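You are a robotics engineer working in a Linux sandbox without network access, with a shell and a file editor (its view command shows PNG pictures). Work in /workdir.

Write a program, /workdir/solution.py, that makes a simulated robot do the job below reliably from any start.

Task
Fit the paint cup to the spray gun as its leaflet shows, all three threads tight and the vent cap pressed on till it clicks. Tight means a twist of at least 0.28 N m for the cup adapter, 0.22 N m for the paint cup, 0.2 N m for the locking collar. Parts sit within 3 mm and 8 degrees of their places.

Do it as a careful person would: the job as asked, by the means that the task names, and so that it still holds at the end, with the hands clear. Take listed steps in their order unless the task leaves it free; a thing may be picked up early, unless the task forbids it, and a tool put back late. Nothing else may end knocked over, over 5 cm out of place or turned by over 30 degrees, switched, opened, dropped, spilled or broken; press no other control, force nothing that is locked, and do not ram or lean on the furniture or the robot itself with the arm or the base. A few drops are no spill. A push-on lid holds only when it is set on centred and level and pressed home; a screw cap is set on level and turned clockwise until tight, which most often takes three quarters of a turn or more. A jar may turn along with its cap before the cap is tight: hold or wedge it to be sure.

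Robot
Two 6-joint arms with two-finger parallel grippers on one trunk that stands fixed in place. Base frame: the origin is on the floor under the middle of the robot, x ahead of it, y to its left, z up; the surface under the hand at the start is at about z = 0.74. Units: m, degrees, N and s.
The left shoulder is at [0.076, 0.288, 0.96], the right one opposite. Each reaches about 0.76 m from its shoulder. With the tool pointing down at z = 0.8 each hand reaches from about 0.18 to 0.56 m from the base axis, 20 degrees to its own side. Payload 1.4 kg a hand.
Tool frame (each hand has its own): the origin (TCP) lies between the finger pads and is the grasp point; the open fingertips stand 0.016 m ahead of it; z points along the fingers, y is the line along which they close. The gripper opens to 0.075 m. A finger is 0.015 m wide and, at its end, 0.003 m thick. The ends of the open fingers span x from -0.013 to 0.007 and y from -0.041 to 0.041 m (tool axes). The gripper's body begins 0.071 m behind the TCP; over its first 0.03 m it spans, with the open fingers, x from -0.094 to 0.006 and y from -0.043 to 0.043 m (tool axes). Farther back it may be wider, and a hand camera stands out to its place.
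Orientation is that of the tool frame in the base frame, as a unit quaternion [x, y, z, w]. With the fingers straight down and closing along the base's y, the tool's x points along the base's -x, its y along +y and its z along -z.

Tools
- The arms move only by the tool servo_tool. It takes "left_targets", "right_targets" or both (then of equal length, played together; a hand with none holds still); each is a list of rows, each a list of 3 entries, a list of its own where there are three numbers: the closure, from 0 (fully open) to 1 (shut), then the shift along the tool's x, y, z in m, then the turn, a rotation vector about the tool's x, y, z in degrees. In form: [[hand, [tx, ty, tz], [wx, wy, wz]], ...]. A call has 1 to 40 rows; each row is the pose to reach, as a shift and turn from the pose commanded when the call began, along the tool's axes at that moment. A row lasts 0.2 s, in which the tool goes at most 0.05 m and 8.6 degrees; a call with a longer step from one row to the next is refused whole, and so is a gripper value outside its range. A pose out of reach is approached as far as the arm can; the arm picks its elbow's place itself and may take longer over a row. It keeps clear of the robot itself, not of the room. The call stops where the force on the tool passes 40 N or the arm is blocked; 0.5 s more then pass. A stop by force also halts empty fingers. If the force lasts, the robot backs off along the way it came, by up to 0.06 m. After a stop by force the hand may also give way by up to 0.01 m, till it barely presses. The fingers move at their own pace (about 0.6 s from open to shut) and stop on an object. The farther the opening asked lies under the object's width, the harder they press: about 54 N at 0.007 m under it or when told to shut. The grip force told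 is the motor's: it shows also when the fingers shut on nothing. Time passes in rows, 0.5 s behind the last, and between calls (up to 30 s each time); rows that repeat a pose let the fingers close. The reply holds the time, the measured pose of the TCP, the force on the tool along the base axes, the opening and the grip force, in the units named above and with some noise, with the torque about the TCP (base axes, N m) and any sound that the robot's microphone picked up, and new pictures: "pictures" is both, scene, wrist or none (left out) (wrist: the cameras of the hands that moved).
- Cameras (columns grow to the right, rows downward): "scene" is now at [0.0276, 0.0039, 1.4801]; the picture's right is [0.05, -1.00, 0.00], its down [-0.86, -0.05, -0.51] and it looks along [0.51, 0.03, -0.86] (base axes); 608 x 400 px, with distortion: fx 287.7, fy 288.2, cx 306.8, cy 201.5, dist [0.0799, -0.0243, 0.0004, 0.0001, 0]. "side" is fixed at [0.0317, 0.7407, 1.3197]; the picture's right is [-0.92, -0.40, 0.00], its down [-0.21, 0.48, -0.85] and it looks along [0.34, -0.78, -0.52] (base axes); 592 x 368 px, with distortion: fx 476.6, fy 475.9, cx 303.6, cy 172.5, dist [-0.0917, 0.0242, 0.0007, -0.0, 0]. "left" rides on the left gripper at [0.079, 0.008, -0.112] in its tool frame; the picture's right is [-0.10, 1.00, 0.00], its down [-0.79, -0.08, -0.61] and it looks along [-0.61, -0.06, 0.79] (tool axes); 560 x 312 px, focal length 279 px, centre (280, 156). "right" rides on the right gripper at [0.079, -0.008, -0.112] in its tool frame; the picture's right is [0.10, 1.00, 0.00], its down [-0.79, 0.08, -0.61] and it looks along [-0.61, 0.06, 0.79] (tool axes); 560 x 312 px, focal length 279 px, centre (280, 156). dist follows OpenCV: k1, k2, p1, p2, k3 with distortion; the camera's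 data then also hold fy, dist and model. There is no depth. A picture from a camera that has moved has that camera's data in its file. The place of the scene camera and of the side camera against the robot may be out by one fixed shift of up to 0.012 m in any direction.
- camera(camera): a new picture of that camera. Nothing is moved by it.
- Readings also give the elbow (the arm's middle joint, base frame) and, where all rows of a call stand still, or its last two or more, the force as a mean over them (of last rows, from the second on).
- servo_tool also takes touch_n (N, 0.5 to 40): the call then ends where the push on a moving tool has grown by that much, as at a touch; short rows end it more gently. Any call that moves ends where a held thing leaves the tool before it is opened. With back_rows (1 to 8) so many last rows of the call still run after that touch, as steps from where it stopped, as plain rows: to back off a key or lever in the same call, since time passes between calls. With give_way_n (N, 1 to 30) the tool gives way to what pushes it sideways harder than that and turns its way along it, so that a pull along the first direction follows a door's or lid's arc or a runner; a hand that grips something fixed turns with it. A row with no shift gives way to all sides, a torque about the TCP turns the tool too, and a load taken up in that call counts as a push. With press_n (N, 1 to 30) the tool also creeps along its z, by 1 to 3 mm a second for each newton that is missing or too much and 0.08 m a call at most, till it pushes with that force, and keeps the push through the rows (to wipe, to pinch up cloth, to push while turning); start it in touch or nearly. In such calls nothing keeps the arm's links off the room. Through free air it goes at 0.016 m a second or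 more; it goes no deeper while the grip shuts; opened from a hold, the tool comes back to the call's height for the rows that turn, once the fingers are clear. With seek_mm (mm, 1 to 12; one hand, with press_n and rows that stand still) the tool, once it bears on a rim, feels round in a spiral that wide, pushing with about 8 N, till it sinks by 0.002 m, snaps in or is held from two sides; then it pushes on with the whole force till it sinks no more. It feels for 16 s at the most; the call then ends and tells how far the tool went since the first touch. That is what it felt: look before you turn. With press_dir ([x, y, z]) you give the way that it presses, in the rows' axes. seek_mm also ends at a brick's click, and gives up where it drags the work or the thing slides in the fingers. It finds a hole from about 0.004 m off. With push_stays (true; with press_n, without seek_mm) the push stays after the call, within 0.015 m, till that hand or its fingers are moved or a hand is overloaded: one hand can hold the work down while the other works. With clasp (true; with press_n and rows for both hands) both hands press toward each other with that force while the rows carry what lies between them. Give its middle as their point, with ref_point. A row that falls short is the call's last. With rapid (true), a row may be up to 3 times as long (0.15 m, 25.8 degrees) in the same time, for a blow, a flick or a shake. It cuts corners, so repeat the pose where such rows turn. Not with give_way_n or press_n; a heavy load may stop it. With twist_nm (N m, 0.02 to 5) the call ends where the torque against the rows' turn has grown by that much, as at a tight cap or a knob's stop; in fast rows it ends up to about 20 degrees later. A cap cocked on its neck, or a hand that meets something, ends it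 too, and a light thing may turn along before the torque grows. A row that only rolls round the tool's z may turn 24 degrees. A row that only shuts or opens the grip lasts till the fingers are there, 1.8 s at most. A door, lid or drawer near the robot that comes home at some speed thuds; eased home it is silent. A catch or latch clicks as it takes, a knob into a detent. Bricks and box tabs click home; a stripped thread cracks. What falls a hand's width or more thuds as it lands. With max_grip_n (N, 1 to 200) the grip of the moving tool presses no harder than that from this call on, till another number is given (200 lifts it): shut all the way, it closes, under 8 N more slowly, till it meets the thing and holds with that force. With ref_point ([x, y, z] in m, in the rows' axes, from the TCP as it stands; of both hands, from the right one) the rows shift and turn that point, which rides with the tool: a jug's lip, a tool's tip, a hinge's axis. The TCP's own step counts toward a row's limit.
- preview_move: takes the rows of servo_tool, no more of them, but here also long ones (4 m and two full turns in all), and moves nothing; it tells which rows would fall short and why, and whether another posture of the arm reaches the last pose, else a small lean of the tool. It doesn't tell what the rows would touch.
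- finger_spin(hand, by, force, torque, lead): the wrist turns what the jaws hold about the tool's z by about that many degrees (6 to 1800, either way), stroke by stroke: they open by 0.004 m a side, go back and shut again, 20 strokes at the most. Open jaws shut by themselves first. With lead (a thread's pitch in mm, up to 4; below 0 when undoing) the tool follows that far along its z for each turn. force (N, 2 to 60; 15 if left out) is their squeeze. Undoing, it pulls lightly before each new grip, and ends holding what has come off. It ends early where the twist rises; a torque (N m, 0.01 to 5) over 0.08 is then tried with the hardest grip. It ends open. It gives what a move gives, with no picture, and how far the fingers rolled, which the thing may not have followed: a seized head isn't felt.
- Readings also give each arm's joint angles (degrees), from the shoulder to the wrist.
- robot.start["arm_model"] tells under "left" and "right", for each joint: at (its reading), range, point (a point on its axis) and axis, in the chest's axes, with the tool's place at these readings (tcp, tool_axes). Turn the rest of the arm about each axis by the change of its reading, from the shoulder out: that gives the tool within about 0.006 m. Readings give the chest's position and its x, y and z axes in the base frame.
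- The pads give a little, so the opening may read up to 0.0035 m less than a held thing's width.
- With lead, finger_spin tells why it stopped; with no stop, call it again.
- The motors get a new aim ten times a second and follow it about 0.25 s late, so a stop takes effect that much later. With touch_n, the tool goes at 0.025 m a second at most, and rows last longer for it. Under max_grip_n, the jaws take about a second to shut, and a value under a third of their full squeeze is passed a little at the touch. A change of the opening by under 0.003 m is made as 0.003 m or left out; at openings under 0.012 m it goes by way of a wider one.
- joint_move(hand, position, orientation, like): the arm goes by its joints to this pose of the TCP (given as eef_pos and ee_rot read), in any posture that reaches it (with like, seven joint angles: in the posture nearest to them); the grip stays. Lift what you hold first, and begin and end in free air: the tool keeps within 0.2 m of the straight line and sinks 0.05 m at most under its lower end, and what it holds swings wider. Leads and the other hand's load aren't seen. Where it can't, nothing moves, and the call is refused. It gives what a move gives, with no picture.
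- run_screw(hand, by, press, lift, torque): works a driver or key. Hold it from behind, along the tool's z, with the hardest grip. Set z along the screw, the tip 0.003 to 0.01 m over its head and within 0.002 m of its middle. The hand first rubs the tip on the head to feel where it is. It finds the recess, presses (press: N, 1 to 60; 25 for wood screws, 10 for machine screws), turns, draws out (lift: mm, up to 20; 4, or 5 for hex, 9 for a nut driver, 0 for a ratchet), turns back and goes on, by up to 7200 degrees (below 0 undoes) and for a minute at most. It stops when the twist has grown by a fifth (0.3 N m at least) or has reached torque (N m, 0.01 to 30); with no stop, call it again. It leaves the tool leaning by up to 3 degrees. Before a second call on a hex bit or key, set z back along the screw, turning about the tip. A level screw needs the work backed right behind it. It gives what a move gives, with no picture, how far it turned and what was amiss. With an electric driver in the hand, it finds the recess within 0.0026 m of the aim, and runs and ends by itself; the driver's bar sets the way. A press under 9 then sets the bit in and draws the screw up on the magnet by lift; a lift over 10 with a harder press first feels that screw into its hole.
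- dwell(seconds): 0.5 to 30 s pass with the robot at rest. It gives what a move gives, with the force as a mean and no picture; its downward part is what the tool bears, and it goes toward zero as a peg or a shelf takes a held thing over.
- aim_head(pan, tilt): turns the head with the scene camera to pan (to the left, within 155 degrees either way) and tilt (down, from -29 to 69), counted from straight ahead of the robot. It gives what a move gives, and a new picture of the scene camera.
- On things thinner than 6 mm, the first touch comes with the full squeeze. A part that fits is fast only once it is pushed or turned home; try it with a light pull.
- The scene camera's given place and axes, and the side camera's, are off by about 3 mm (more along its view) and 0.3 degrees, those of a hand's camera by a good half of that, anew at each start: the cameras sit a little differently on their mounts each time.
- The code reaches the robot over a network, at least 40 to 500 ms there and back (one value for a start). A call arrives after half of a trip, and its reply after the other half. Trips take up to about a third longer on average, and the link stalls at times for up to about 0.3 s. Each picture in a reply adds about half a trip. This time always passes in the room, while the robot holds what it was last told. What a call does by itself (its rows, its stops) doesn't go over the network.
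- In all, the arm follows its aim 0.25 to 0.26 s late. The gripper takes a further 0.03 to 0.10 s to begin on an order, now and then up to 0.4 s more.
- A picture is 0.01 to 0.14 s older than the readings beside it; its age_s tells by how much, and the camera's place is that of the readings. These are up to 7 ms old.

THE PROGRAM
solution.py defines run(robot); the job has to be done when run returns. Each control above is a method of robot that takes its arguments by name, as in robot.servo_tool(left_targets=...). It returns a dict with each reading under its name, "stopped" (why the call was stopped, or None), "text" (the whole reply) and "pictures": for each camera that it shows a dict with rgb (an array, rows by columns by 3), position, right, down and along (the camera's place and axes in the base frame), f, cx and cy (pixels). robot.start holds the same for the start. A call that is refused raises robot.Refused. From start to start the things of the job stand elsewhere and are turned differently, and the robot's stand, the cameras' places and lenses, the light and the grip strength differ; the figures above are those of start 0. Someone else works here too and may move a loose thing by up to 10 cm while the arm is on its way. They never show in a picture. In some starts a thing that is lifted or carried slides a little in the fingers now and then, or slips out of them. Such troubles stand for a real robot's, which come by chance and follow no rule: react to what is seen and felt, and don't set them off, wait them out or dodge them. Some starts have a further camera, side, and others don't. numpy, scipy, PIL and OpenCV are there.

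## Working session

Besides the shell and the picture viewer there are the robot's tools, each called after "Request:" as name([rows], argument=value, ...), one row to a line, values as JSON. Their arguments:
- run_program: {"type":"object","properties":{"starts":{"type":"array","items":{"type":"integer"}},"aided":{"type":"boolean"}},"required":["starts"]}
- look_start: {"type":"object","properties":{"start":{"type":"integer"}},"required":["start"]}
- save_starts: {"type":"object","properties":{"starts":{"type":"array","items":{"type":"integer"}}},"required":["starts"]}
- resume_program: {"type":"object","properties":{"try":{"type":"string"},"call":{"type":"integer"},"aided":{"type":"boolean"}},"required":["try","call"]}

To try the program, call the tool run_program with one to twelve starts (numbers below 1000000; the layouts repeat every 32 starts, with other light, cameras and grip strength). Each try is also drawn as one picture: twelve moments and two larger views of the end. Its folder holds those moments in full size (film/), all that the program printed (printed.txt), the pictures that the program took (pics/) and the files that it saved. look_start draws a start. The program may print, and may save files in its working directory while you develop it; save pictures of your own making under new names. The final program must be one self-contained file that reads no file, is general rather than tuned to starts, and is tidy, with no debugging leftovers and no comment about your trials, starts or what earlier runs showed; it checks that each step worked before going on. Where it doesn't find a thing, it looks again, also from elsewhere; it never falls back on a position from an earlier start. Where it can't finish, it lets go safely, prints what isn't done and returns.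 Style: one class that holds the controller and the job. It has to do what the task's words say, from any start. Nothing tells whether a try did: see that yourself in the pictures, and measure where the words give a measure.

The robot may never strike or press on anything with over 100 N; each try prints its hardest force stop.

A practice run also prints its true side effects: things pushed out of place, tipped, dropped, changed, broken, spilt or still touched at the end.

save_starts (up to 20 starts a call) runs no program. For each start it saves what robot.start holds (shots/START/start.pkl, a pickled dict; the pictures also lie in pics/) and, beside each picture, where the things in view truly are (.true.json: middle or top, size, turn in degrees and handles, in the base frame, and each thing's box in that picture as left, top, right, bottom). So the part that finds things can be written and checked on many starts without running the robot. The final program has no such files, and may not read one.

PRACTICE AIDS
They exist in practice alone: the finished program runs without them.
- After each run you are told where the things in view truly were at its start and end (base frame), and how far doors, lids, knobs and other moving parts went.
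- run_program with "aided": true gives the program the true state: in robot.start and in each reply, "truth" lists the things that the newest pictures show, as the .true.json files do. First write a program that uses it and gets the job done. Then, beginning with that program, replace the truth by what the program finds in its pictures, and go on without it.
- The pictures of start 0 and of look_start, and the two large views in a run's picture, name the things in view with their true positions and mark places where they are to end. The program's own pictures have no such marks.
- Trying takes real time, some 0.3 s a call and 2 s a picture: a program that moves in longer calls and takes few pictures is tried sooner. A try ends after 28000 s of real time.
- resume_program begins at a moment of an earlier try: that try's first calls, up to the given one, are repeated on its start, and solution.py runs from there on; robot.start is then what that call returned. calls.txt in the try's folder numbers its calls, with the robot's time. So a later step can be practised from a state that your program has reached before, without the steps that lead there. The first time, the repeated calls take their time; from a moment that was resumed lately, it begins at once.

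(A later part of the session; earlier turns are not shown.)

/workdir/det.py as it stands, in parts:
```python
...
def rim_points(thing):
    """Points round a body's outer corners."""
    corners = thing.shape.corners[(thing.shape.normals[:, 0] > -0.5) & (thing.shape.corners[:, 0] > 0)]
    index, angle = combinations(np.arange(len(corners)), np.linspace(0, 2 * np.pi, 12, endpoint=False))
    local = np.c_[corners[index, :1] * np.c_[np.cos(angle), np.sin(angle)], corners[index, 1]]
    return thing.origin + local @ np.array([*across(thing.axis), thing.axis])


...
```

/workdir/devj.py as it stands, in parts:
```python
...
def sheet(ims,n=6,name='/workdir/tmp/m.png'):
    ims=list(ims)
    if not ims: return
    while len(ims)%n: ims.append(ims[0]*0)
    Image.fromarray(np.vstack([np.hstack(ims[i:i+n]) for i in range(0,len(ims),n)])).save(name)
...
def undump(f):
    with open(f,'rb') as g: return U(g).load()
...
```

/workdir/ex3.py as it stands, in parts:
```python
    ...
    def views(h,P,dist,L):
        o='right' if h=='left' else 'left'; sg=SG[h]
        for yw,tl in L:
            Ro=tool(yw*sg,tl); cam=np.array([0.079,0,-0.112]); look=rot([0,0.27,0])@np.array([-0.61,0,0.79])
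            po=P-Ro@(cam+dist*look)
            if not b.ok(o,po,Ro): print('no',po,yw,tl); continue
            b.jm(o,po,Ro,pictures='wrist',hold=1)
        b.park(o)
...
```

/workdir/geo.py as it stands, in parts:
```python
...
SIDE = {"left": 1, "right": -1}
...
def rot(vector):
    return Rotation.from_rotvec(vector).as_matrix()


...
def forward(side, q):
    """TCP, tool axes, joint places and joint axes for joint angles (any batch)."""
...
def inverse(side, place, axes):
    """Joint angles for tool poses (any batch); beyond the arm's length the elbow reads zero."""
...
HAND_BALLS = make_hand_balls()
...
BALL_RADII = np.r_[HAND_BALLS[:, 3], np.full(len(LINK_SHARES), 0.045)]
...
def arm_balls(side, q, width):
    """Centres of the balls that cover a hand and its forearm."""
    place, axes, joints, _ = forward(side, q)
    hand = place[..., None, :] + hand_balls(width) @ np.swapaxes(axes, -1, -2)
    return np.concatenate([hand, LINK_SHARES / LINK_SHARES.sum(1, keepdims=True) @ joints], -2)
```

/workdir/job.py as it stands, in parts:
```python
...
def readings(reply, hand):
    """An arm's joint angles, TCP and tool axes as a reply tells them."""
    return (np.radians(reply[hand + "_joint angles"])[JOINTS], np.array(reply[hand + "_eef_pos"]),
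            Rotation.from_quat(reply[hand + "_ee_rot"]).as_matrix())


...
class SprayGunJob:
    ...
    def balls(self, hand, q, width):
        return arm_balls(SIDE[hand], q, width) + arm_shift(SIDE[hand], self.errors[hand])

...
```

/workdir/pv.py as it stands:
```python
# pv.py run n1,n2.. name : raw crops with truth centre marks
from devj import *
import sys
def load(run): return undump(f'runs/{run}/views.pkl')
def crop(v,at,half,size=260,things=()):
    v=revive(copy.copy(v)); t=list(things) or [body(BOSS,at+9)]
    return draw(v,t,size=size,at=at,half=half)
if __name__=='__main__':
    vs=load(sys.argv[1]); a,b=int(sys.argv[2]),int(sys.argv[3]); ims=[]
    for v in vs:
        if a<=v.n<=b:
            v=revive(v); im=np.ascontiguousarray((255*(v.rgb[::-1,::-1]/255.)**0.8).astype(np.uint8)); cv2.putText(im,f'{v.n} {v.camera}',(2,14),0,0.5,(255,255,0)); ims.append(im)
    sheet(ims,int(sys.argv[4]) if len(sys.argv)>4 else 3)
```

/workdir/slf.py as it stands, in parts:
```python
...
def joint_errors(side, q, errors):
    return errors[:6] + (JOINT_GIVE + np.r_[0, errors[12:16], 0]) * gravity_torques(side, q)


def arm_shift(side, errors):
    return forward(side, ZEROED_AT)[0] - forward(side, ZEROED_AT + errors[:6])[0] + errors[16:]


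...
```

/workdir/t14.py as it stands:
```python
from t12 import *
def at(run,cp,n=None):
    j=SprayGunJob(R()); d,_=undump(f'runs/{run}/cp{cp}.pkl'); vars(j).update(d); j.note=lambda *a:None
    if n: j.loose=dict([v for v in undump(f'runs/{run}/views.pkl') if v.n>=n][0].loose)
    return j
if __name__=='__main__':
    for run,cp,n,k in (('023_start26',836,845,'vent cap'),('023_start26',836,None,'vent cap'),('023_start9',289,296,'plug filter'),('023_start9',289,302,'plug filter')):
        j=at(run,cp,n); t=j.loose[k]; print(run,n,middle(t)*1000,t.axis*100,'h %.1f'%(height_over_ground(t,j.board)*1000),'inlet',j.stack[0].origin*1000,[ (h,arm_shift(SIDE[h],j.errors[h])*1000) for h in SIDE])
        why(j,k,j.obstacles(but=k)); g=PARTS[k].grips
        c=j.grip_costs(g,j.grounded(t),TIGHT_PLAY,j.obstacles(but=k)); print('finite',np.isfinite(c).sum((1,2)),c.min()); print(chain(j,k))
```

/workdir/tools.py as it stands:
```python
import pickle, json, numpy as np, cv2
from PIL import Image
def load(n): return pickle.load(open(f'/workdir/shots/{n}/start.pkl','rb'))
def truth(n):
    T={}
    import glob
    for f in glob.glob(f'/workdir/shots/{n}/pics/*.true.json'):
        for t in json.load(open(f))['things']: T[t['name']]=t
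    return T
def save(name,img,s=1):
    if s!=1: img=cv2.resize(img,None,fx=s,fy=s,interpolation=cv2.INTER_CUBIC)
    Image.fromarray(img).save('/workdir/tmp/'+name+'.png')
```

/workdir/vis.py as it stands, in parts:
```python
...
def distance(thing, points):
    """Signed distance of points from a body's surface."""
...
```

```bash
cd /workdir && cat > tmp/z1.py <<'E'
import sys; sys.path.insert(0,'/workdir')
from t14 import *
run='027_start273'
calls=pickle.load(open(f'/workdir/runs/{run}/calls.pkl','rb'))
s=at(run,957)
print([ (t.origin*1000) for t in s.stack][-2:])
for n in (1020,1029,1039):
    c,k,r,aim=calls[n-1]
    print(n,c,list(k))
    hand='left'
    place,axes=calls[n-2][3][hand]
    for row in k['left_targets']:
        p=place+axes@np.array(row[1]); a=axes@rot(np.radians(row[2]))
        q=inverse(1,p,a); q=q+joint_errors(1,q,s.errors[hand])
        b=s.balls(hand,q,0.04); 
        d=np.min([distance(t,b) for t in s.stack],0)-BALL_RADII
        if d.min()>0.05: continue
        i=d.argmin(); P,A,J,_=forward(1,q); P=P+arm_shift(1,s.errors[hand])
        pts=np.vstack([rim_points(t) for t in s.stack]); near=pts[np.linalg.norm(pts-b[i],axis=1).argmin()]
        print('gap %.0f'%(1000*d[i]),HAND_BALLS[i,:4]*1000 if i<len(HAND_BALLS) else i,'near in tool',(near-P)@A*1000,'links',d[len(HAND_BALLS):][:3]*1000,'z %.0f'%(near[2]*1000))
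E
python tmp/z1.py
```

```text
[array([449.2,   1.3, 952.6]), array([449.1,   1.4, 929.9])]
1020 servo_tool ['left_targets']
gap 35 [-88.  49. -74.  15.] near in tool [-127.    78.7  -64.7] links [129.5 155.1 198.4] z 967
gap 23 [-88.  49. -74.  15.] near in tool [-114.5   79.2  -77.8] links [110.9 136.7 182.1] z 967
gap 23 [-88.  49. -74.  15.] near in tool [-88.1  90.6 -82.6] links [ 94.9 120.7 167.9] z 951
gap 30 [-67.  49. -74.  15.] near in tool [-66.8  94.3 -82. ] links [ 77.6 102.9 151.6] z 930
gap 38 [-25.  49. -74.  15.] near in tool [-27.5  99.4 -88. ] links [ 62.7  85.9 135.7] z 902
gap 48 [ -4.  49. -74.  15.] near in tool [ -11.1   95.8 -112.9] links [ 54.7  74.3 124. ] z 902
1029 servo_tool ['left_targets']
gap 48 [ -44.    0. -166.   35.] near in tool [ -26.8   74.9 -204.6] links [ 48.4  60.7 107.7] z 967
gap 46 [ -44.    0. -166.   35.] near in tool [ -38.8   78.8 -189. ] links [ 47.5  62.7 111.7] z 967
gap 45 [ -4.  49. -74.  15.] near in tool [ -1.5 107.9 -85.6] links [ 51.   69.8 120. ] z 865
gap 34 [-46.  49. -74.  15.] near in tool [-45.1  94.9 -92.8] links [ 60.   80.5 130.5] z 902
gap 26 [-88.  49. -74.  15.] near in tool [-96.1  85.5 -89.2] links [ 72.7  93.7 142.8] z 930
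gap 22 [-88.  49. -74.  15.] near in tool [-105.1   80.2  -80.4] links [ 86.6 107.5 155.3] z 930
gap 29 [-88.  49. -74.  15.] near in tool [-119.8   80.7  -70.8] links [103.  123.6 169.7] z 930
gap 47 [-88.  49. -74.  15.] near in tool [-143.8   68.   -54.9] links [120.8 140.9 185. ] z 930
1039 servo_tool ['left_targets']
gap 41 [-88.  49. -74.  15.] near in tool [-123.    90.2  -61.3] links [136.9 165.8 205.1] z 967
gap 35 [-88.  49. -74.  15.] near in tool [-95.8  98.5 -73.8] links [123.3 152.6 192.9] z 967
gap 39 [-67.  49. -74.  15.] near in tool [-68.3 102.1 -87.4] links [110.5 140.  181.1] z 967
gap 40 [-25.  49. -74.  15.] near in tool [-31.8 103.9 -66.5] links [ 98.7 128.2 169.8] z 930
gap 35 [ -4.  49. -74.  15.] near in tool [ -5.   98.  -83.1] links [ 88.3 117.2 159.1] z 930
gap 37 [ -4.  49. -74.  15.] near in tool [  19.9   87.7 -101.1] links [ 79.9 107.2 149.2] z 930
gap 47 [ -4.  49. -74.  15.] near in tool [ 42.2  85.8 -91.6] links [ 74.2  98.9 140.5] z 902
gap 33 [  82.    0. -118.   24.] near in tool [  84.4   56.5 -121.1] links [ 72.2  92.9 133.2] z 902
gap 23 [  82.    0. -118.   24.] near in tool [  84.7   43.4 -134.5] links [ 73.8  90.4 128.8] z 902
gap 24 [  82.    0. -118.   24.] near in tool [  91.3   31.9 -146.9] links [ 76.5  90.1 126.7] z 902
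gap 25 [  82.    0. -118.   24.] near in tool [  94.7   24.7 -154.6] links [ 78.7  90.4 125.8] z 902
gap 24 [  82.    0. -118.   24.] near in tool [  96.2   21.2 -158.3] links [ 80.   90.8 125.4] z 902
```

```bash
cd /workdir && python - <<'E'
from devj import *
vs=undump('runs/027_start273/views.pkl')
for v in vs:
    if v.n>940: print(v.n,v.camera,[(k[:9],v.T[k]['centre'],v.T[k].get('yaw'),v.T[k]['n']) for k in ('spray gun','gun parts board','vent cap','locking collar')])
E
ls runs/027_start273/film; sed -n '1018,1031p' runs/027_start273/calls.txt | cut -c1-250
```

```text
954 left [('spray gun', [0.447, -0.014, 0.817], -90.0, 954), ('gun parts', [0.427, 0.003, 0.791], -90.0, 954), ('vent cap', [0.287, -0.06, 0.747], -111.0, 954), ('locking c', [0.447, 0.003, 0.954], -56.0, 954)]
957 left [('spray gun', [0.447, -0.014, 0.817], -90.0, 957), ('gun parts', [0.427, 0.003, 0.791], -90.0, 957), ('vent cap', [0.287, -0.06, 0.747], -111.0, 957), ('locking c', [0.447, 0.003, 0.954], -56.0, 957)]
962 right [('spray gun', [0.447, -0.014, 0.817], -90.0, 962), ('gun parts', [0.427, 0.003, 0.791], -90.0, 962), ('vent cap', [0.287, -0.06, 0.747], -111.0, 962), ('locking c', [0.447, 0.003, 0.954], -56.0, 962)]
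965 right [('spray gun', [0.447, -0.014, 0.817], -90.0, 965), ('gun parts', [0.427, 0.003, 0.791], -90.0, 965), ('vent cap', [0.287, -0.06, 0.747], -111.0, 965), ('locking c', [0.447, 0.003, 0.954], -56.0, 965)]
968 right [('spray gun', [0.447, -0.014, 0.817], -90.0, 968), ('gun parts', [0.427, 0.003, 0.791], -90.0, 968), ('vent cap', [0.287, -0.06, 0.747], -111.0, 968), ('locking c', [0.447, 0.003, 0.954], -56.0, 968)]
978 right [('spray gun', [0.447, -0.014, 0.817], -90.0, 978), ('gun parts', [0.428, 0.003, 0.791], -90.0, 978), ('vent cap', [0.281, -0.037, 0.747], -38.0, 978), ('locking c', [0.447, 0.003, 0.954], -56.0, 978)]
981 right [('spray gun', [0.447, -0.014, 0.817], -90.0, 981), ('gun parts', [0.428, 0.003, 0.791], -90.0, 981), ('vent cap', [0.281, -0.037, 0.747], -38.0, 981), ('locking c', [0.447, 0.003, 0.954], -56.0, 981)]
986 left [('spray gun', [0.447, -0.014, 0.817], -90.0, 986), ('gun parts', [0.428, 0.003, 0.791], -90.0, 986), ('vent cap', [0.281, -0.037, 0.747], -38.0, 986), ('locking c', [0.447, 0.003, 0.954], -56.0, 986)]
997 right [('spray gun', [0.447, -0.014, 0.817], -90.0, 997), ('gun parts', [0.428, 0.003, 0.791], -90.0, 997), ('vent cap', [0.285, -0.046, 0.747], -16.0, 997), ('locking c', [0.447, 0.003, 0.954], -56.0, 997)]
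1000 right [('spray gun', [0.447, -0.014, 0.817], -90.0, 1000), ('gun parts', [0.428, 0.003, 0.791], -90.0, 1000), ('vent cap', [0.285, -0.046, 0.747], -16.0, 1000), ('locking c', [0.447, 0.003, 0.954], -56.0, 1000)]
1003 right [('spray gun', [0.447, -0.014, 0.817], -90.0, 1003), ('gun parts', [0.428, 0.003, 0.791], -90.0, 1003), ('vent cap', [0.285, -0.046, 0.747], -16.0, 1003), ('locking c', [0.447, 0.003, 0.954], -56.0, 1003)]
1013 right [('spray gun', [0.447, -0.014, 0.817], -90.0, 1013), ('gun parts', [0.428, 0.003, 0.791], -90.0, 1013), ('vent cap', [0.285, -0.03, 0.747], -30.0, 1013), ('locking c', [0.447, 0.003, 0.954], -56.0, 1013)]
1016 right [('spray gun', [0.447, -0.014, 0.817], -90.0, 1016), ('gun parts', [0.428, 0.003, 0.791], -90.0, 1016), ('vent cap', [0.285, -0.03, 0.747], -30.0, 1016), ('locking c', [0.447, 0.003, 0.954], -56.0, 1016)]
1021 left [('spray gun', [0.449, -0.018, 0.817], -90.0, 1021), ('gun parts', [0.43, 0.0, 0.791], -90.0, 1021), ('vent cap', [0.285, -0.03, 0.747], -30.0, 1021), ('locking c', [0.45, 0.0, 0.954], -56.0, 1021)]
1032 right [('spray gun', [0.45, -0.018, 0.817], -90.0, 1032), ('gun parts', [0.43, 0.0, 0.791], -90.0, 1032), ('vent cap', [0.279, -0.037, 0.747], -24.0, 1032), ('locking c', [0.45, 0.0, 0.954], -56.0, 1032)]
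1035 right [('spray gun', [0.45, -0.018, 0.817], -90.0, 1035), ('gun parts', [0.43, 0.0, 0.791], -90.0, 1035), ('vent cap', [0.279, -0.037, 0.747], -24.0, 1035), ('locking c', [0.45, 0.0, 0.954], -56.0, 1035)]
1040 left [('spray gun', [0.45, -0.018, 0.817], -90.0, 1040), ('gun parts', [0.43, 0.0, 0.791], -90.0, 1040), ('vent cap', [0.279, -0.037, 0.747], -24.0, 1040), ('locking c', [0.45, 0.0, 0.954], -56.0, 1040)]
1047 left [('spray gun', [0.45, -0.018, 0.817], -90.0, 1047), ('gun parts', [0.43, 0.0, 0.791], -90.0, 1047), ('vent cap', [0.269, -0.026, 0.791], -23.0, 1047), ('locking c', [0.45, 0.0, 0.954], -56.0, 1047)]
1050 left [('spray gun', [0.45, -0.018, 0.817], -90.0, 1050), ('gun parts', [0.43, 0.0, 0.791], -90.0, 1050), ('vent cap', [0.448, -0.001, 1.008], 87.0, 1050), ('locking c', [0.45, 0.0, 0.954], -56.0, 1050)]
1054 right [('spray gun', [0.45, -0.018, 0.817], -90.0, 1054), ('gun parts', [0.43, 0.0, 0.791], -90.0, 1054), ('vent cap', [0.447, 0.001, 0.997], 87.0, 1054), ('locking c', [0.45, 0.0, 0.954], -56.0, 1054)]
1057 right [('spray gun', [0.45, -0.018, 0.817], -90.0, 1057), ('gun parts', [0.43, 0.0, 0.791], -90.0, 1057), ('vent cap', [0.447, 0.001, 0.998], 87.0, 1057), ('locking c', [0.45, 0.0, 0.954], -56.0, 1057)]
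1058 left [('spray gun', [0.45, -0.018, 0.817], -90.0, 1058), ('gun parts', [0.43, 0.0, 0.791], -90.0, 1058), ('vent cap', [0.447, 0.001, 0.998], 87.0, 1058), ('locking c', [0.45, 0.0, 0.954], -56.0, 1058)]
1068 right [('spray gun', [0.45, -0.018, 0.817], -90.0, 1068), ('gun parts', [0.43, 0.0, 0.791], -90.0, 1068), ('vent cap', [0.451, 0.001, 0.988], 87.0, 1068), ('locking c', [0.45, 0.0, 0.954], -56.0, 1068)]
1071 right [('spray gun', [0.45, -0.018, 0.817], -90.0, 1071), ('gun parts', [0.43, 0.0, 0.791], -90.0, 1071), ('vent cap', [0.451, 0.001, 0.988], 87.0, 1071), ('locking c', [0.45, 0.0, 0.954], -56.0, 1071)]
1072 left [('spray gun', [0.45, -0.018, 0.817], -90.0, 1072), ('gun parts', [0.43, 0.0, 0.791], -90.0, 1072), ('vent cap', [0.451, 0.001, 0.988], 87.0, 1072), ('locking c', [0.45, 0.0, 0.954], -56.0, 1072)]
1080 left [('spray gun', [0.45, -0.018, 0.817], -90.0, 1080), ('gun parts', [0.43, 0.0, 0.791], -90.0, 1080), ('vent cap', [0.451, 0.001, 0.987], 87.0, 1080), ('locking c', [0.45, 0.0, 0.954], -56.0, 1080)]
1083 left [('spray gun', [0.45, -0.018, 0.817], -90.0, 1083), ('gun parts', [0.43, 0.0, 0.791], -90.0, 1083), ('vent cap', [0.451, 0.001, 0.987], 87.0, 1083), ('locking c', [0.45, 0.0, 0.954], -56.0, 1083)]
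1086 left [('spray gun', [0.45, -0.018, 0.817], -90.0, 1086), ('gun parts', [0.43, 0.0, 0.791], -90.0, 1086), ('vent cap', [0.451, 0.001, 0.987], 87.0, 1086), ('locking c', [0.45, 0.0, 0.954], -56.0, 1086)]
1098 left [('spray gun', [0.45, -0.018, 0.817], -90.0, 1098), ('gun parts', [0.43, 0.0, 0.791], -90.0, 1098), ('vent cap', [0.451, 0.001, 0.986], 88.0, 1098), ('locking c', [0.45, 0.0, 0.954], -56.0, 1098)]
1101 left [('spray gun', [0.45, -0.018, 0.817], -90.0, 1101), ('gun parts', [0.43, 0.0, 0.791], -90.0, 1101), ('vent cap', [0.451, 0.001, 0.986], 88.0, 1101), ('locking c', [0.45, 0.0, 0.954], -56.0, 1101)]
00_0s.png
01_51s.png
02_128s.png
03_181s.png
04_287s.png
05_450s.png
06_688s.png
07_895s.png
08_1103s.png
09_1289s.png
10_1587s.png
11_1943s.png
1018 1794.2 s servo_tool
1019 1794.5 s preview_move
1020 1799.6 s servo_tool
1021 1800.5 s servo_tool
1022 1802.3 s servo_tool
1023 1803.4 s servo_tool
1024 1804.8 s servo_tool
1025 1807.3 s servo_tool
1026 1808.4 s servo_tool
1027 1809.7 s servo_tool
1028 1810.1 s preview_move
1029 1815.2 s servo_tool
1030 1815.5 s preview_move
1031 1819.0 s servo_tool
```

```bash
cd /workdir && cat > tmp/z2.py <<'E'
import sys; sys.path.insert(0,'/workdir')
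from devj import *
import glob
ims=[]
for f in sorted(glob.glob('/workdir/shots/*/start.pkl'))[:40]:
    st=pickle.load(open(f,'rb'))
    if 'side' not in st['pictures']: continue
    p=st['pictures']['side']
    A=np.c_[p['right'],p['down'],p['along']]; eye=np.array(p['position'])
    def pr(X):
        L=(X-eye)@A; x=L[...,:2]/L[...,2:]; r2=(x**2).sum(-1,keepdims=True); k=p['dist']
        return x*(1+k[0]*r2+k[1]*r2**2)*[p['f'],p.get('fy',p['f'])]+[p['cx'],p['cy']],L[...,2]
    for hand in ('left',):
        q=readings(st,hand)[0]; b=arm_balls(SIDE[hand],q,0.075); uv,z=pr(b); J=forward(SIDE[hand],q)[2]; c=pr(J[4])[0]
        if not (60<c[0]<530 and 40<c[1]<300): continue
        S=3; M=np.array([[S,0,300-S*c[0]],[0,S,250-S*c[1]]]); im=cv2.warpAffine(p['rgb'],M,(600,600),flags=cv2.INTER_CUBIC); im=(255*(im/255.)**0.6).astype(np.uint8)
        for u,d,r in list(zip(uv,z,BALL_RADII))[-15:]:
            w=M[:,:2]@u+M[:,2]; cv2.circle(im,(int(w[0]),int(w[1])),int(S*r*p['f']/d),(255,255,0),1)
        ims.append(im); print(f,np.degrees(q))
sheet(ims[:6],3)
E
python tmp/z2.py
```

```text
/workdir/shots/12/start.pkl [-0.2 27.1 93.2 59.6 89.9 -0.2]
/workdir/shots/14/start.pkl [ 0.2 27.3 90.6 63.1 89.2 -0.6]
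/workdir/shots/15/start.pkl [19.8 -2.3 94.6 87.8 90.3 19.7]
/workdir/shots/18/start.pkl [ 0.2 27.2 93.2 59.8 90.3 -0.2]
/workdir/shots/20/start.pkl [-0.2 27.1 93.1 59.8 89.7 -0.2]
/workdir/shots/23/start.pkl [ 0.2  5.1 87.5 87.6 90.3 -0.2]
/workdir/shots/24/start.pkl [ 1.3  4.4 87.7 87.7 89.8  1.3]
/workdir/shots/25/start.pkl [-0.1 27.2 93.1 59.8 90.3 -0.2]
/workdir/shots/28/start.pkl [ 0.5 27.1 93.1 59.9 90.8 -0.2]
/workdir/shots/29/start.pkl [-0.2 27.1 93.2 59.9 90.2 -0.2]
/workdir/shots/31/start.pkl [ 0.5 27.2 93.1 59.8 89.8 -0.1]
/workdir/shots/32/start.pkl [ 0.3 27.3 93.1 59.7 90.3 -0.2]
/workdir/shots/39/start.pkl [ 0.2 27.3 93.1 59.2 90.2 -0.1]
/workdir/shots/6/start.pkl [ 0.2 27.2 93.1 59.7 89.7 -0.1]
/workdir/shots/7/start.pkl [-0.1 27.2 93.1 59.2 90.4 -0.1]
/workdir/shots/9/start.pkl [-0.2 27.2 93.1 59.8 89.8 -0.2]
```

View /workdir/tmp/m.png

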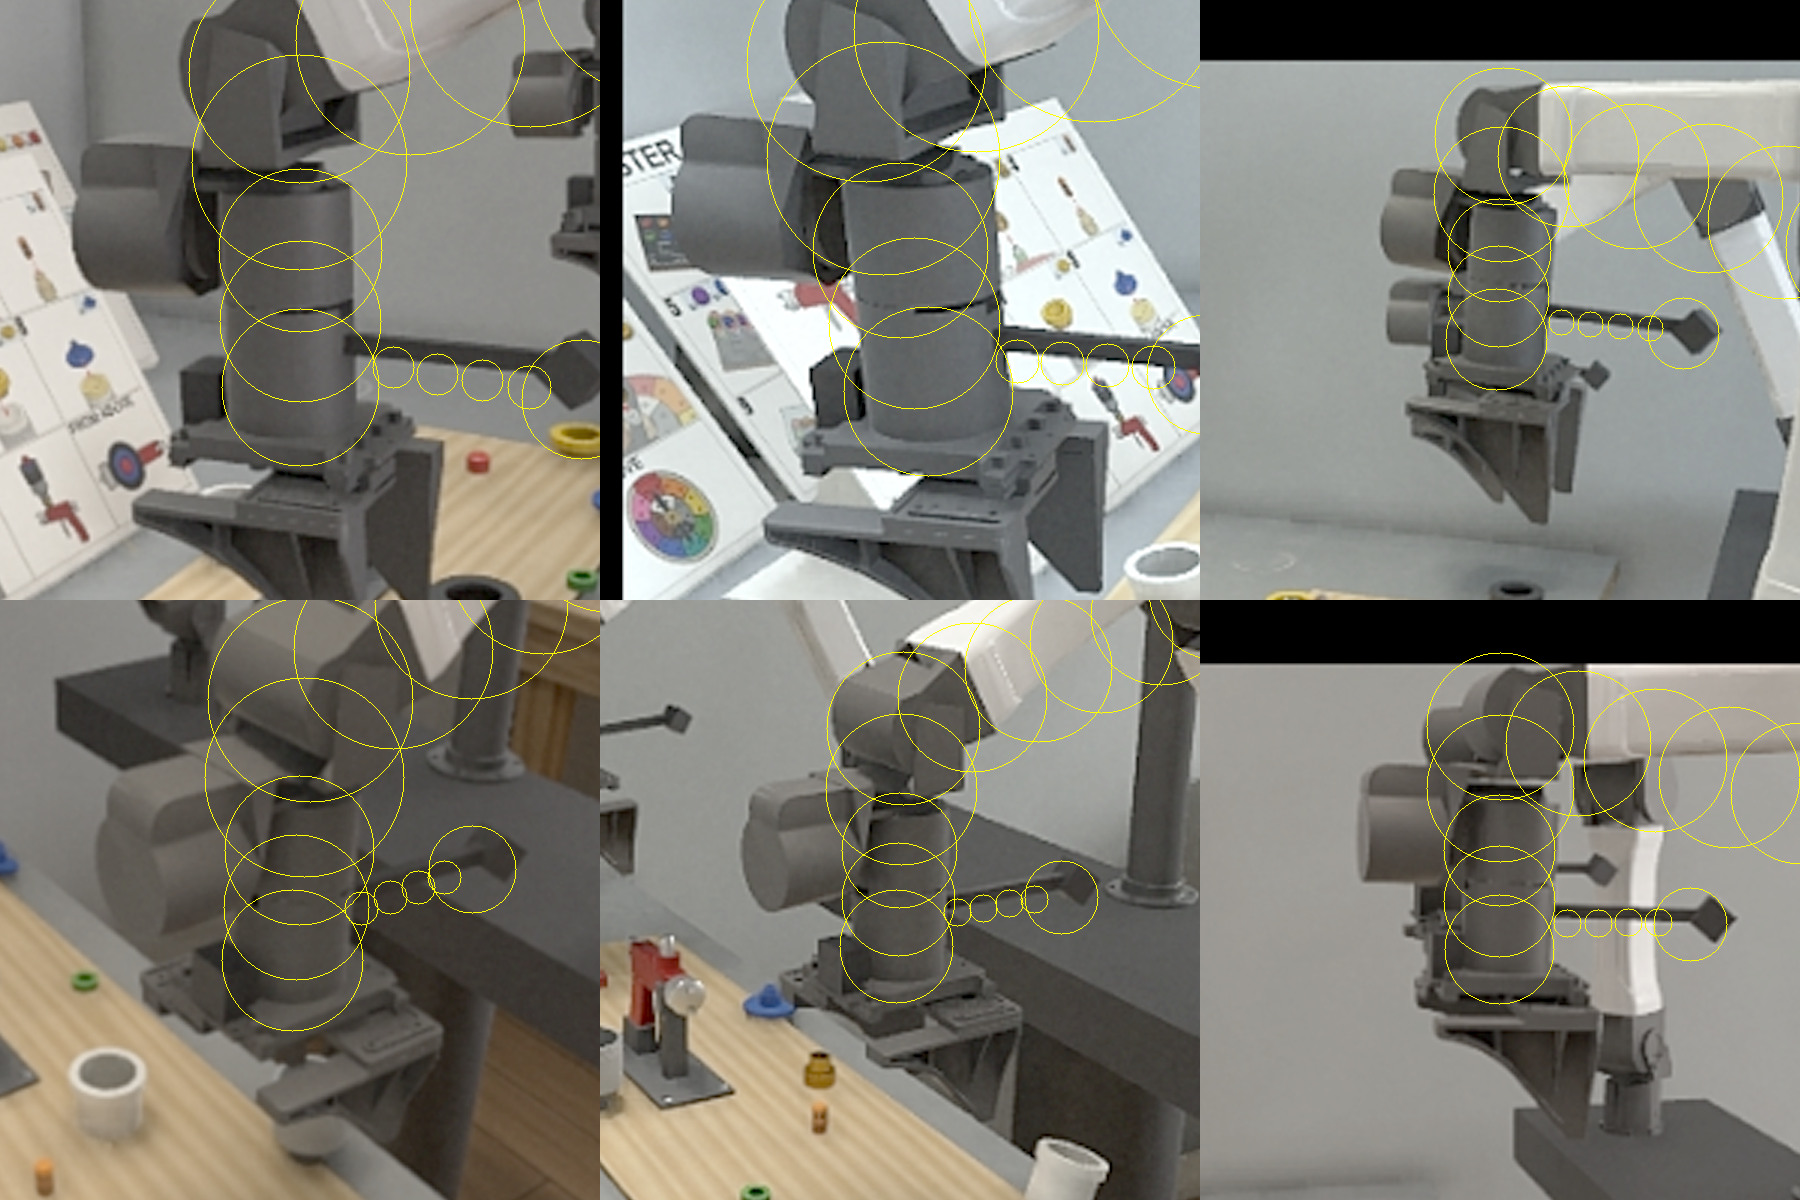

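```bash
cd /workdir && grep -n "cap" runs/027_start311/log.txt | head -24 | cut -c1-230; grep -c "other arm" runs/027_start*/log.txt; python pv.py 027_start311 921 965 3
```

```text
6:[56 70] spot cap 0.85 [-119.3 -382.8 -112.7] tilt 178 vs truth [-5.3  1.2  3.3] tilt 180 age 0
276:[920 1364] ==== vent cap real 2988
277:[928 1376] close cap 0.89 [-118.3 -381.1 -113.3] tilt 179 vs truth [-5.3  3.9  2.7] tilt 180 age 0
278:[928 1376] plan cap right r 10 pitch -130 level 3.9 contact 12.5 play 20 cost 1.2/13.2 z [ 38.4  65.4 -65.1] GOAL [ -64.6 -273.7 -102.6] [  0. 100.   0.]
290:[957 1445] close cap 0.61 [ -64.7 -270.9 -103.9] tilt 94 vs truth [-2.7  2.1  0.1] tilt 90 age 0
291:[957 1445] plan cap right r 10 pitch 70 level 10.6 contact 9.0 play 20 cost 0.3/2.6 z [ -1.5  41.1 -91.1] 
296:[978 1482] line cap own 0.80 0 0.0 sup 0.67 0.46 at [-4.3 -2.2 22.2] lean 8.7 gun [1.2 0.1] vs truth [5.1 3.4 1.8] tilt 175 age 0
297:[987 1498] line cap own 0.82 0 0.0 sup 0.65 0.46 at [-1.8 -2.4 18.3] lean 0.6 gun [1.1 0. ] vs truth [2.8 1.6 1. ] tilt 176 age 0
310:[1008 1538] line cap own 0.77 0 1.2 sup 0.65 0.43 at [-1.9 -2.7 10.6] lean 2.5 gun [1.1 0.1] vs truth [3.9 0.6 1.3] tilt 176 age 0
322:[1029 1577] line cap own 0.81 0 2.1 sup 0.67 0.45 at [-2.4 -1.2  9.8] lean 1.4 gun [1.1 0.1] vs truth [2.4 0.2 0.5] tilt 179 age 0
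335:[1050 1616] line cap own 0.73 0 0.0 sup 0.68 0.48 at [-0.5 -0.2  9.1] lean 2.3 gun [1.3 0.2] vs truth [ 3.3 -0.   0.8] tilt 179 age 0
348:[1071 1656] line cap own 0.68 0 1.7 sup 0.67 0.48 at [-0.9 -1.8  9. ] lean 0.4 gun [1.2 0.1] vs truth [ 2.8  0.4 -0.3] tilt 178 age 0
361:[1092 1696] line cap own 0.76 0 0.0 sup 0.69 0.49 at [-0.7 -0.9 11.1] lean 1.4 gun [1.2 0.2] vs truth [ 3.4  0.6 -0.3] tilt 178 age 0
373:[1113 1735] line cap own 0.73 0 0.0 sup 0.68 0.48 at [-0.3 -0.3  9.7] lean 0.5 gun [1.2 0.2] vs truth [3.5 1.1 0.3] tilt 178 age 0
386:[1134 1774] line cap own 0.79 0 0.7 sup 0.58 0.48 at [-0.5 -0.4 10.9] lean 0.7 gun [1. 0.] vs truth [3.  0.7 0.6] tilt 178 age 0
399:[1155 1814] line cap own 0.76 0 0.0 sup 0.60 0.49 at [-0.7 -1.5 10. ] lean 0.7 gun [ 0.9 -0. ] vs truth [ 2.2 -0.4  0.7] tilt 178 age 0
412:[1176 1853] line cap own 0.76 0 0.7 sup 0.67 0.48 at [-1.3 -0.5  9.8] lean 1.1 gun [1.1 0.2] vs truth [3.3 1.  0.5] tilt 178 age 0
425:[1197 1893] line cap own 0.76 0 0.0 sup 0.58 0.49 at [-1.7 -1.3  9.8] lean 1.3 gun [1.  0.1] vs truth [ 2.5 -0.2  0.5] tilt 179 age 0
438:[1218 1932] line cap own 0.76 0 0.7 sup 0.70 0.48 at [-0.5 -1.4 10.5] lean 1.7 gun [1.2 0.2] vs truth [2.5 0.2 0.2] tilt 178 age 0
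451:[1240 1972] line cap own 0.68 0 0.0 sup 0.69 0.48 at [-0.6 -0.7  9.1] lean 1.8 gun [1.2 0.1] vs truth [ 2.9  0.4 -0.3] tilt 180 age 0
464:[1254 2000] SETBACK the vent cap does not slip onto its mate
470:[1274 2028] close cap 0.76 [ -63.8 -273.7 -101.3] tilt 91 vs truth [-2.8  2.3  2.7] tilt 90 age 0
471:[1274 2028] plan cap left r 10 pitch 50 level 14.2 contact 6.5 play 20 cost 4.6/7.1 z [ 64.9   1.1 -76. ] 
474:[1289 2062] close cap 0.70 [ -64.  -273.8 -101.8] tilt 89 vs truth [-3.   2.2  2.2] tilt 90 age 0
runs/027_start268/log.txt:0
runs/027_start270/log.txt:0
runs/027_start273/log.txt:0
runs/027_start288/log.txt:0
runs/027_start292/log.txt:0
runs/027_start293/log.txt:0
runs/027_start297/log.txt:0
runs/027_start303/log.txt:0
runs/027_start306/log.txt:0
runs/027_start309/log.txt:0
runs/027_start311/log.txt:0
runs/027_start317/log.txt:0
```

View /workdir/tmp/m.png

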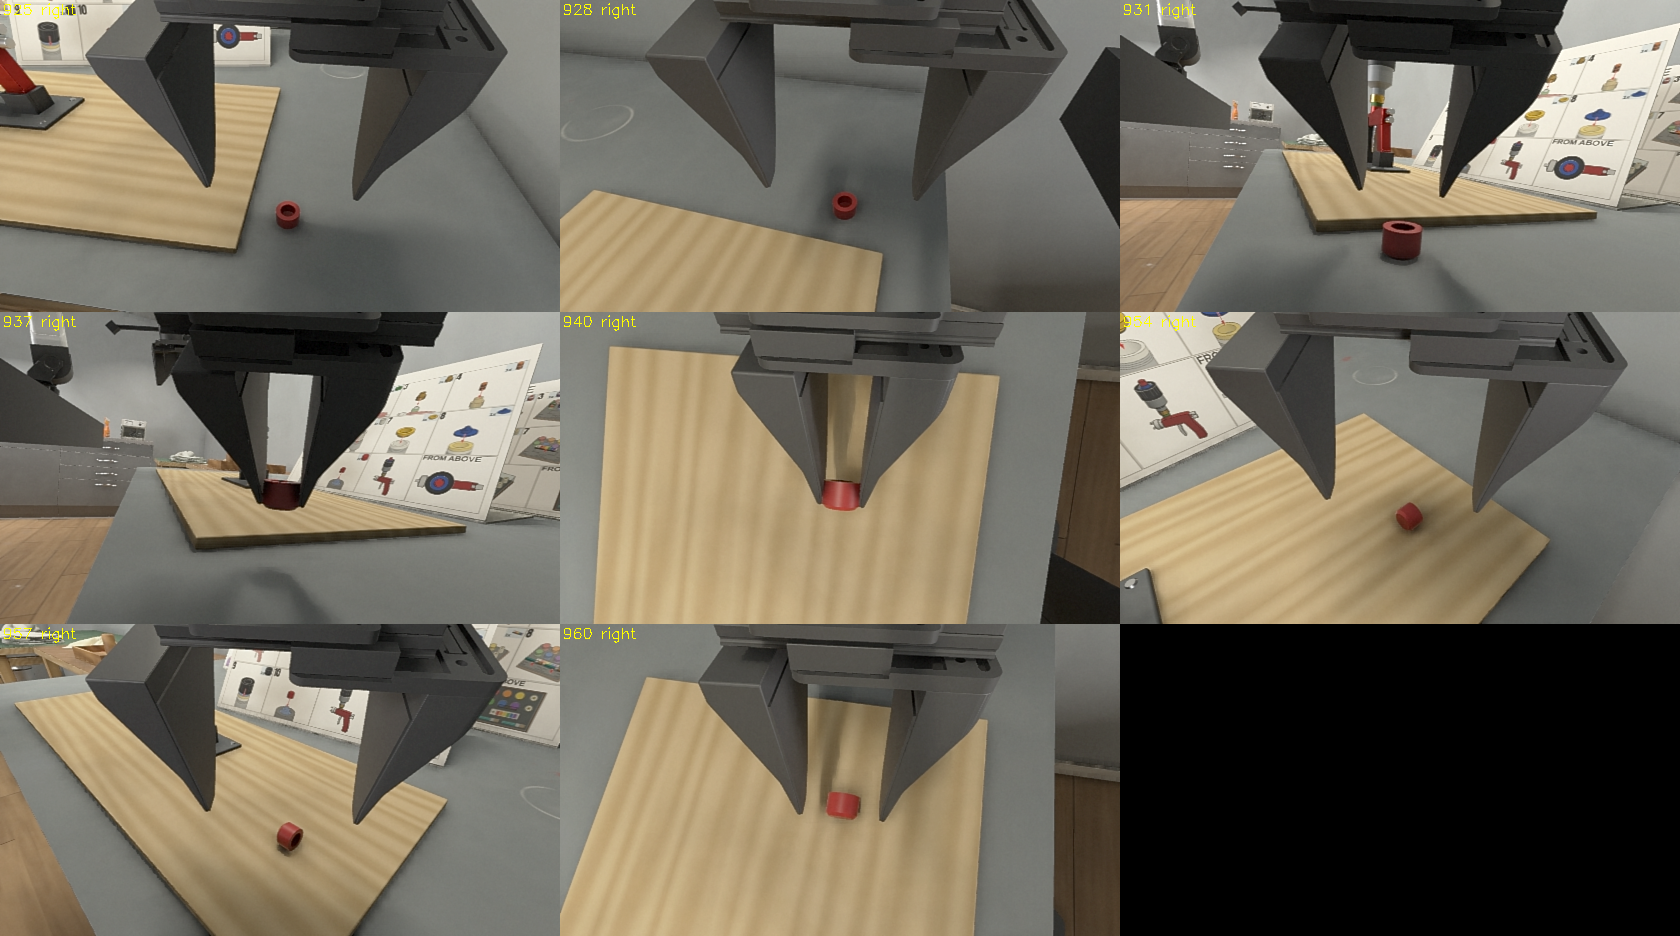

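```bash
cd /workdir && cat t11.py | head -60; cat t12.py | head -40
```

```text
from d7 import *
from tools import load
class R:
    def __init__(s): s.start=load(0)
def offline(run):
    vs,inlet,blocks,ref,T,e=scene(run); j=SprayGunJob(R()); j.errors=e; j.note=lambda *a:None
    pts=undump(f'runs/{run}/points.pkl') if os.path.exists(f'runs/{run}/points.pkl') else calibrate(vs)[1]
    j.map_room(inlet,0.0,pts); j.loose=dict(ref)
    for k,t in j.loose.items():
        if T[k]['tilt']==0: j.loose[k]=posed(t.shape,middle(t),UP,j.board)
    return j
def chain(j,k):
    s=short(k)[:3]
    try:
        for _ in range(4):
            N=[]; j.note=lambda *a:N.append(a); g=j.plan_grip(k,True); s+=f" {g.hand[0]}{g.way.pitch[0]}{'' if g.radius==PARTS[k].grips.radius[0] else '*'}{'t' if g.play<0.01 else ''}c{N[0][3]:.0f}/{N[0][2]:.0f}"
            if g.goal is None: break
            j.loose[k]=g.goal; s+='>U' if g.goal.axis[2]>0.5 else '>L'
    except NoWay as e: s+=' NOWAY'
    return s
if __name__=='__main__':
  for run in [r for r in RUNS if len(sys.argv)<3 or str(int(r[9:])%32) in sys.argv[2:]][int(sys.argv[1])::2]:
    j=offline(run); out=[]; t0=time.time()
    late=[]
    for k,kit in PARTS.items():
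        c=j.grip_costs(kit.grips,j.grounded(j.loose[k]),PICK_PLAY,j.obstacles_at(k)); c0=j.grip_costs(kit.grips,j.grounded(j.loose[k]),PICK_PLAY,j.obstacles(but=k))
        if c.min()>2: late.append(f'{short(k)}:{c.min():.1f}/{c0.min():.1f}')
    for k in PARTS:
        s=chain(j,k)
        if PARTS[k].twist: p=j.plan_turning(k); s+=f' [{p.hand[0]}{p.pitch}/{p.arc:.0f}]'
        del j.loose[k]; j.stack.append(j.seat(k)); out.append(s)
    print(run[9:],int(run[9:])%32,late,'|'.join(out),'%.0fs'%(time.time()-t0),flush=True)
from t11 import *
def why(j,k,things,thing=None):
    grips=PARTS[k].grips; thing=thing or j.grounded(j.loose[k]); row,bearing=combinations(np.arange(len(grips)),np.arange(0,360,5.))
    places,axes=poses_round(thing,bearing,grips.pitch[row],grips.level[row]); lean=np.degrees(np.arcsin(np.abs(axes[:,2,1])))
    for hand in SIDE:
        q=j.solve(hand,places,axes); sl=j.slack(hand,q); i=np.flatnonzero((sl>0)&(axes[:,2,2]<0)&(lean<70))
        if not len(i): print('   ',hand,'unreachable'); continue
        for play in (0.02,0.008):
            balls=j.balls(hand,q[i],np.minimum(2*grips.radius[row[i]]+play,OPEN)); gaps=j.room_distance(balls,things)-BALL_RADII
            tips,rest=gaps[:,FINGERTIPS].min(1),gaps[:,~FINGERTIPS].min(1); m=np.minimum(tips+0.0035,rest); b=m.argmax(); w=gaps[b].argmin()
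            print('   ',hand,play,len(i),'ok',((tips>0.0005)&(rest>0.004)).sum(),'best tips %.1f rest %.1f'%(tips[b]*1000,rest[b]*1000),'pitch',grips.pitch[row[i[b]]],'contact %.1f'%(grips.contact[row[i[b]]]*1000),'lean %.0f slack %.0f'%(lean[i[b]],sl[i[b]]),'z',axes[i[b]][:,2]*100,'ball',w,(balls[b,w]-j.stack[0].origin)*1000)
if __name__=='__main__':
  for run,k in (('020_start101','paint cup'),('020_start105','plug filter'),('020_start108','cup liner'),('021_start146','vent cap'),('021_start149','paint strainer'),('021_start154','vent cap'),('020_start111','sealing ring'),('021_start157','cup lid')):
    j=offline(run); t=j.loose[k]; print(run,k,(middle(t)-j.stack[0].origin)*1000,t.axis*100,'gun',j.stack[0].origin*1000,'h %.1f'%(height_over_ground(t,j.board)*1000),'leaflet %.1f'%(box_distance(j.blocks[1],rim_points(t)).min()*1000))
    why(j,k,j.obstacles(but=k))
```

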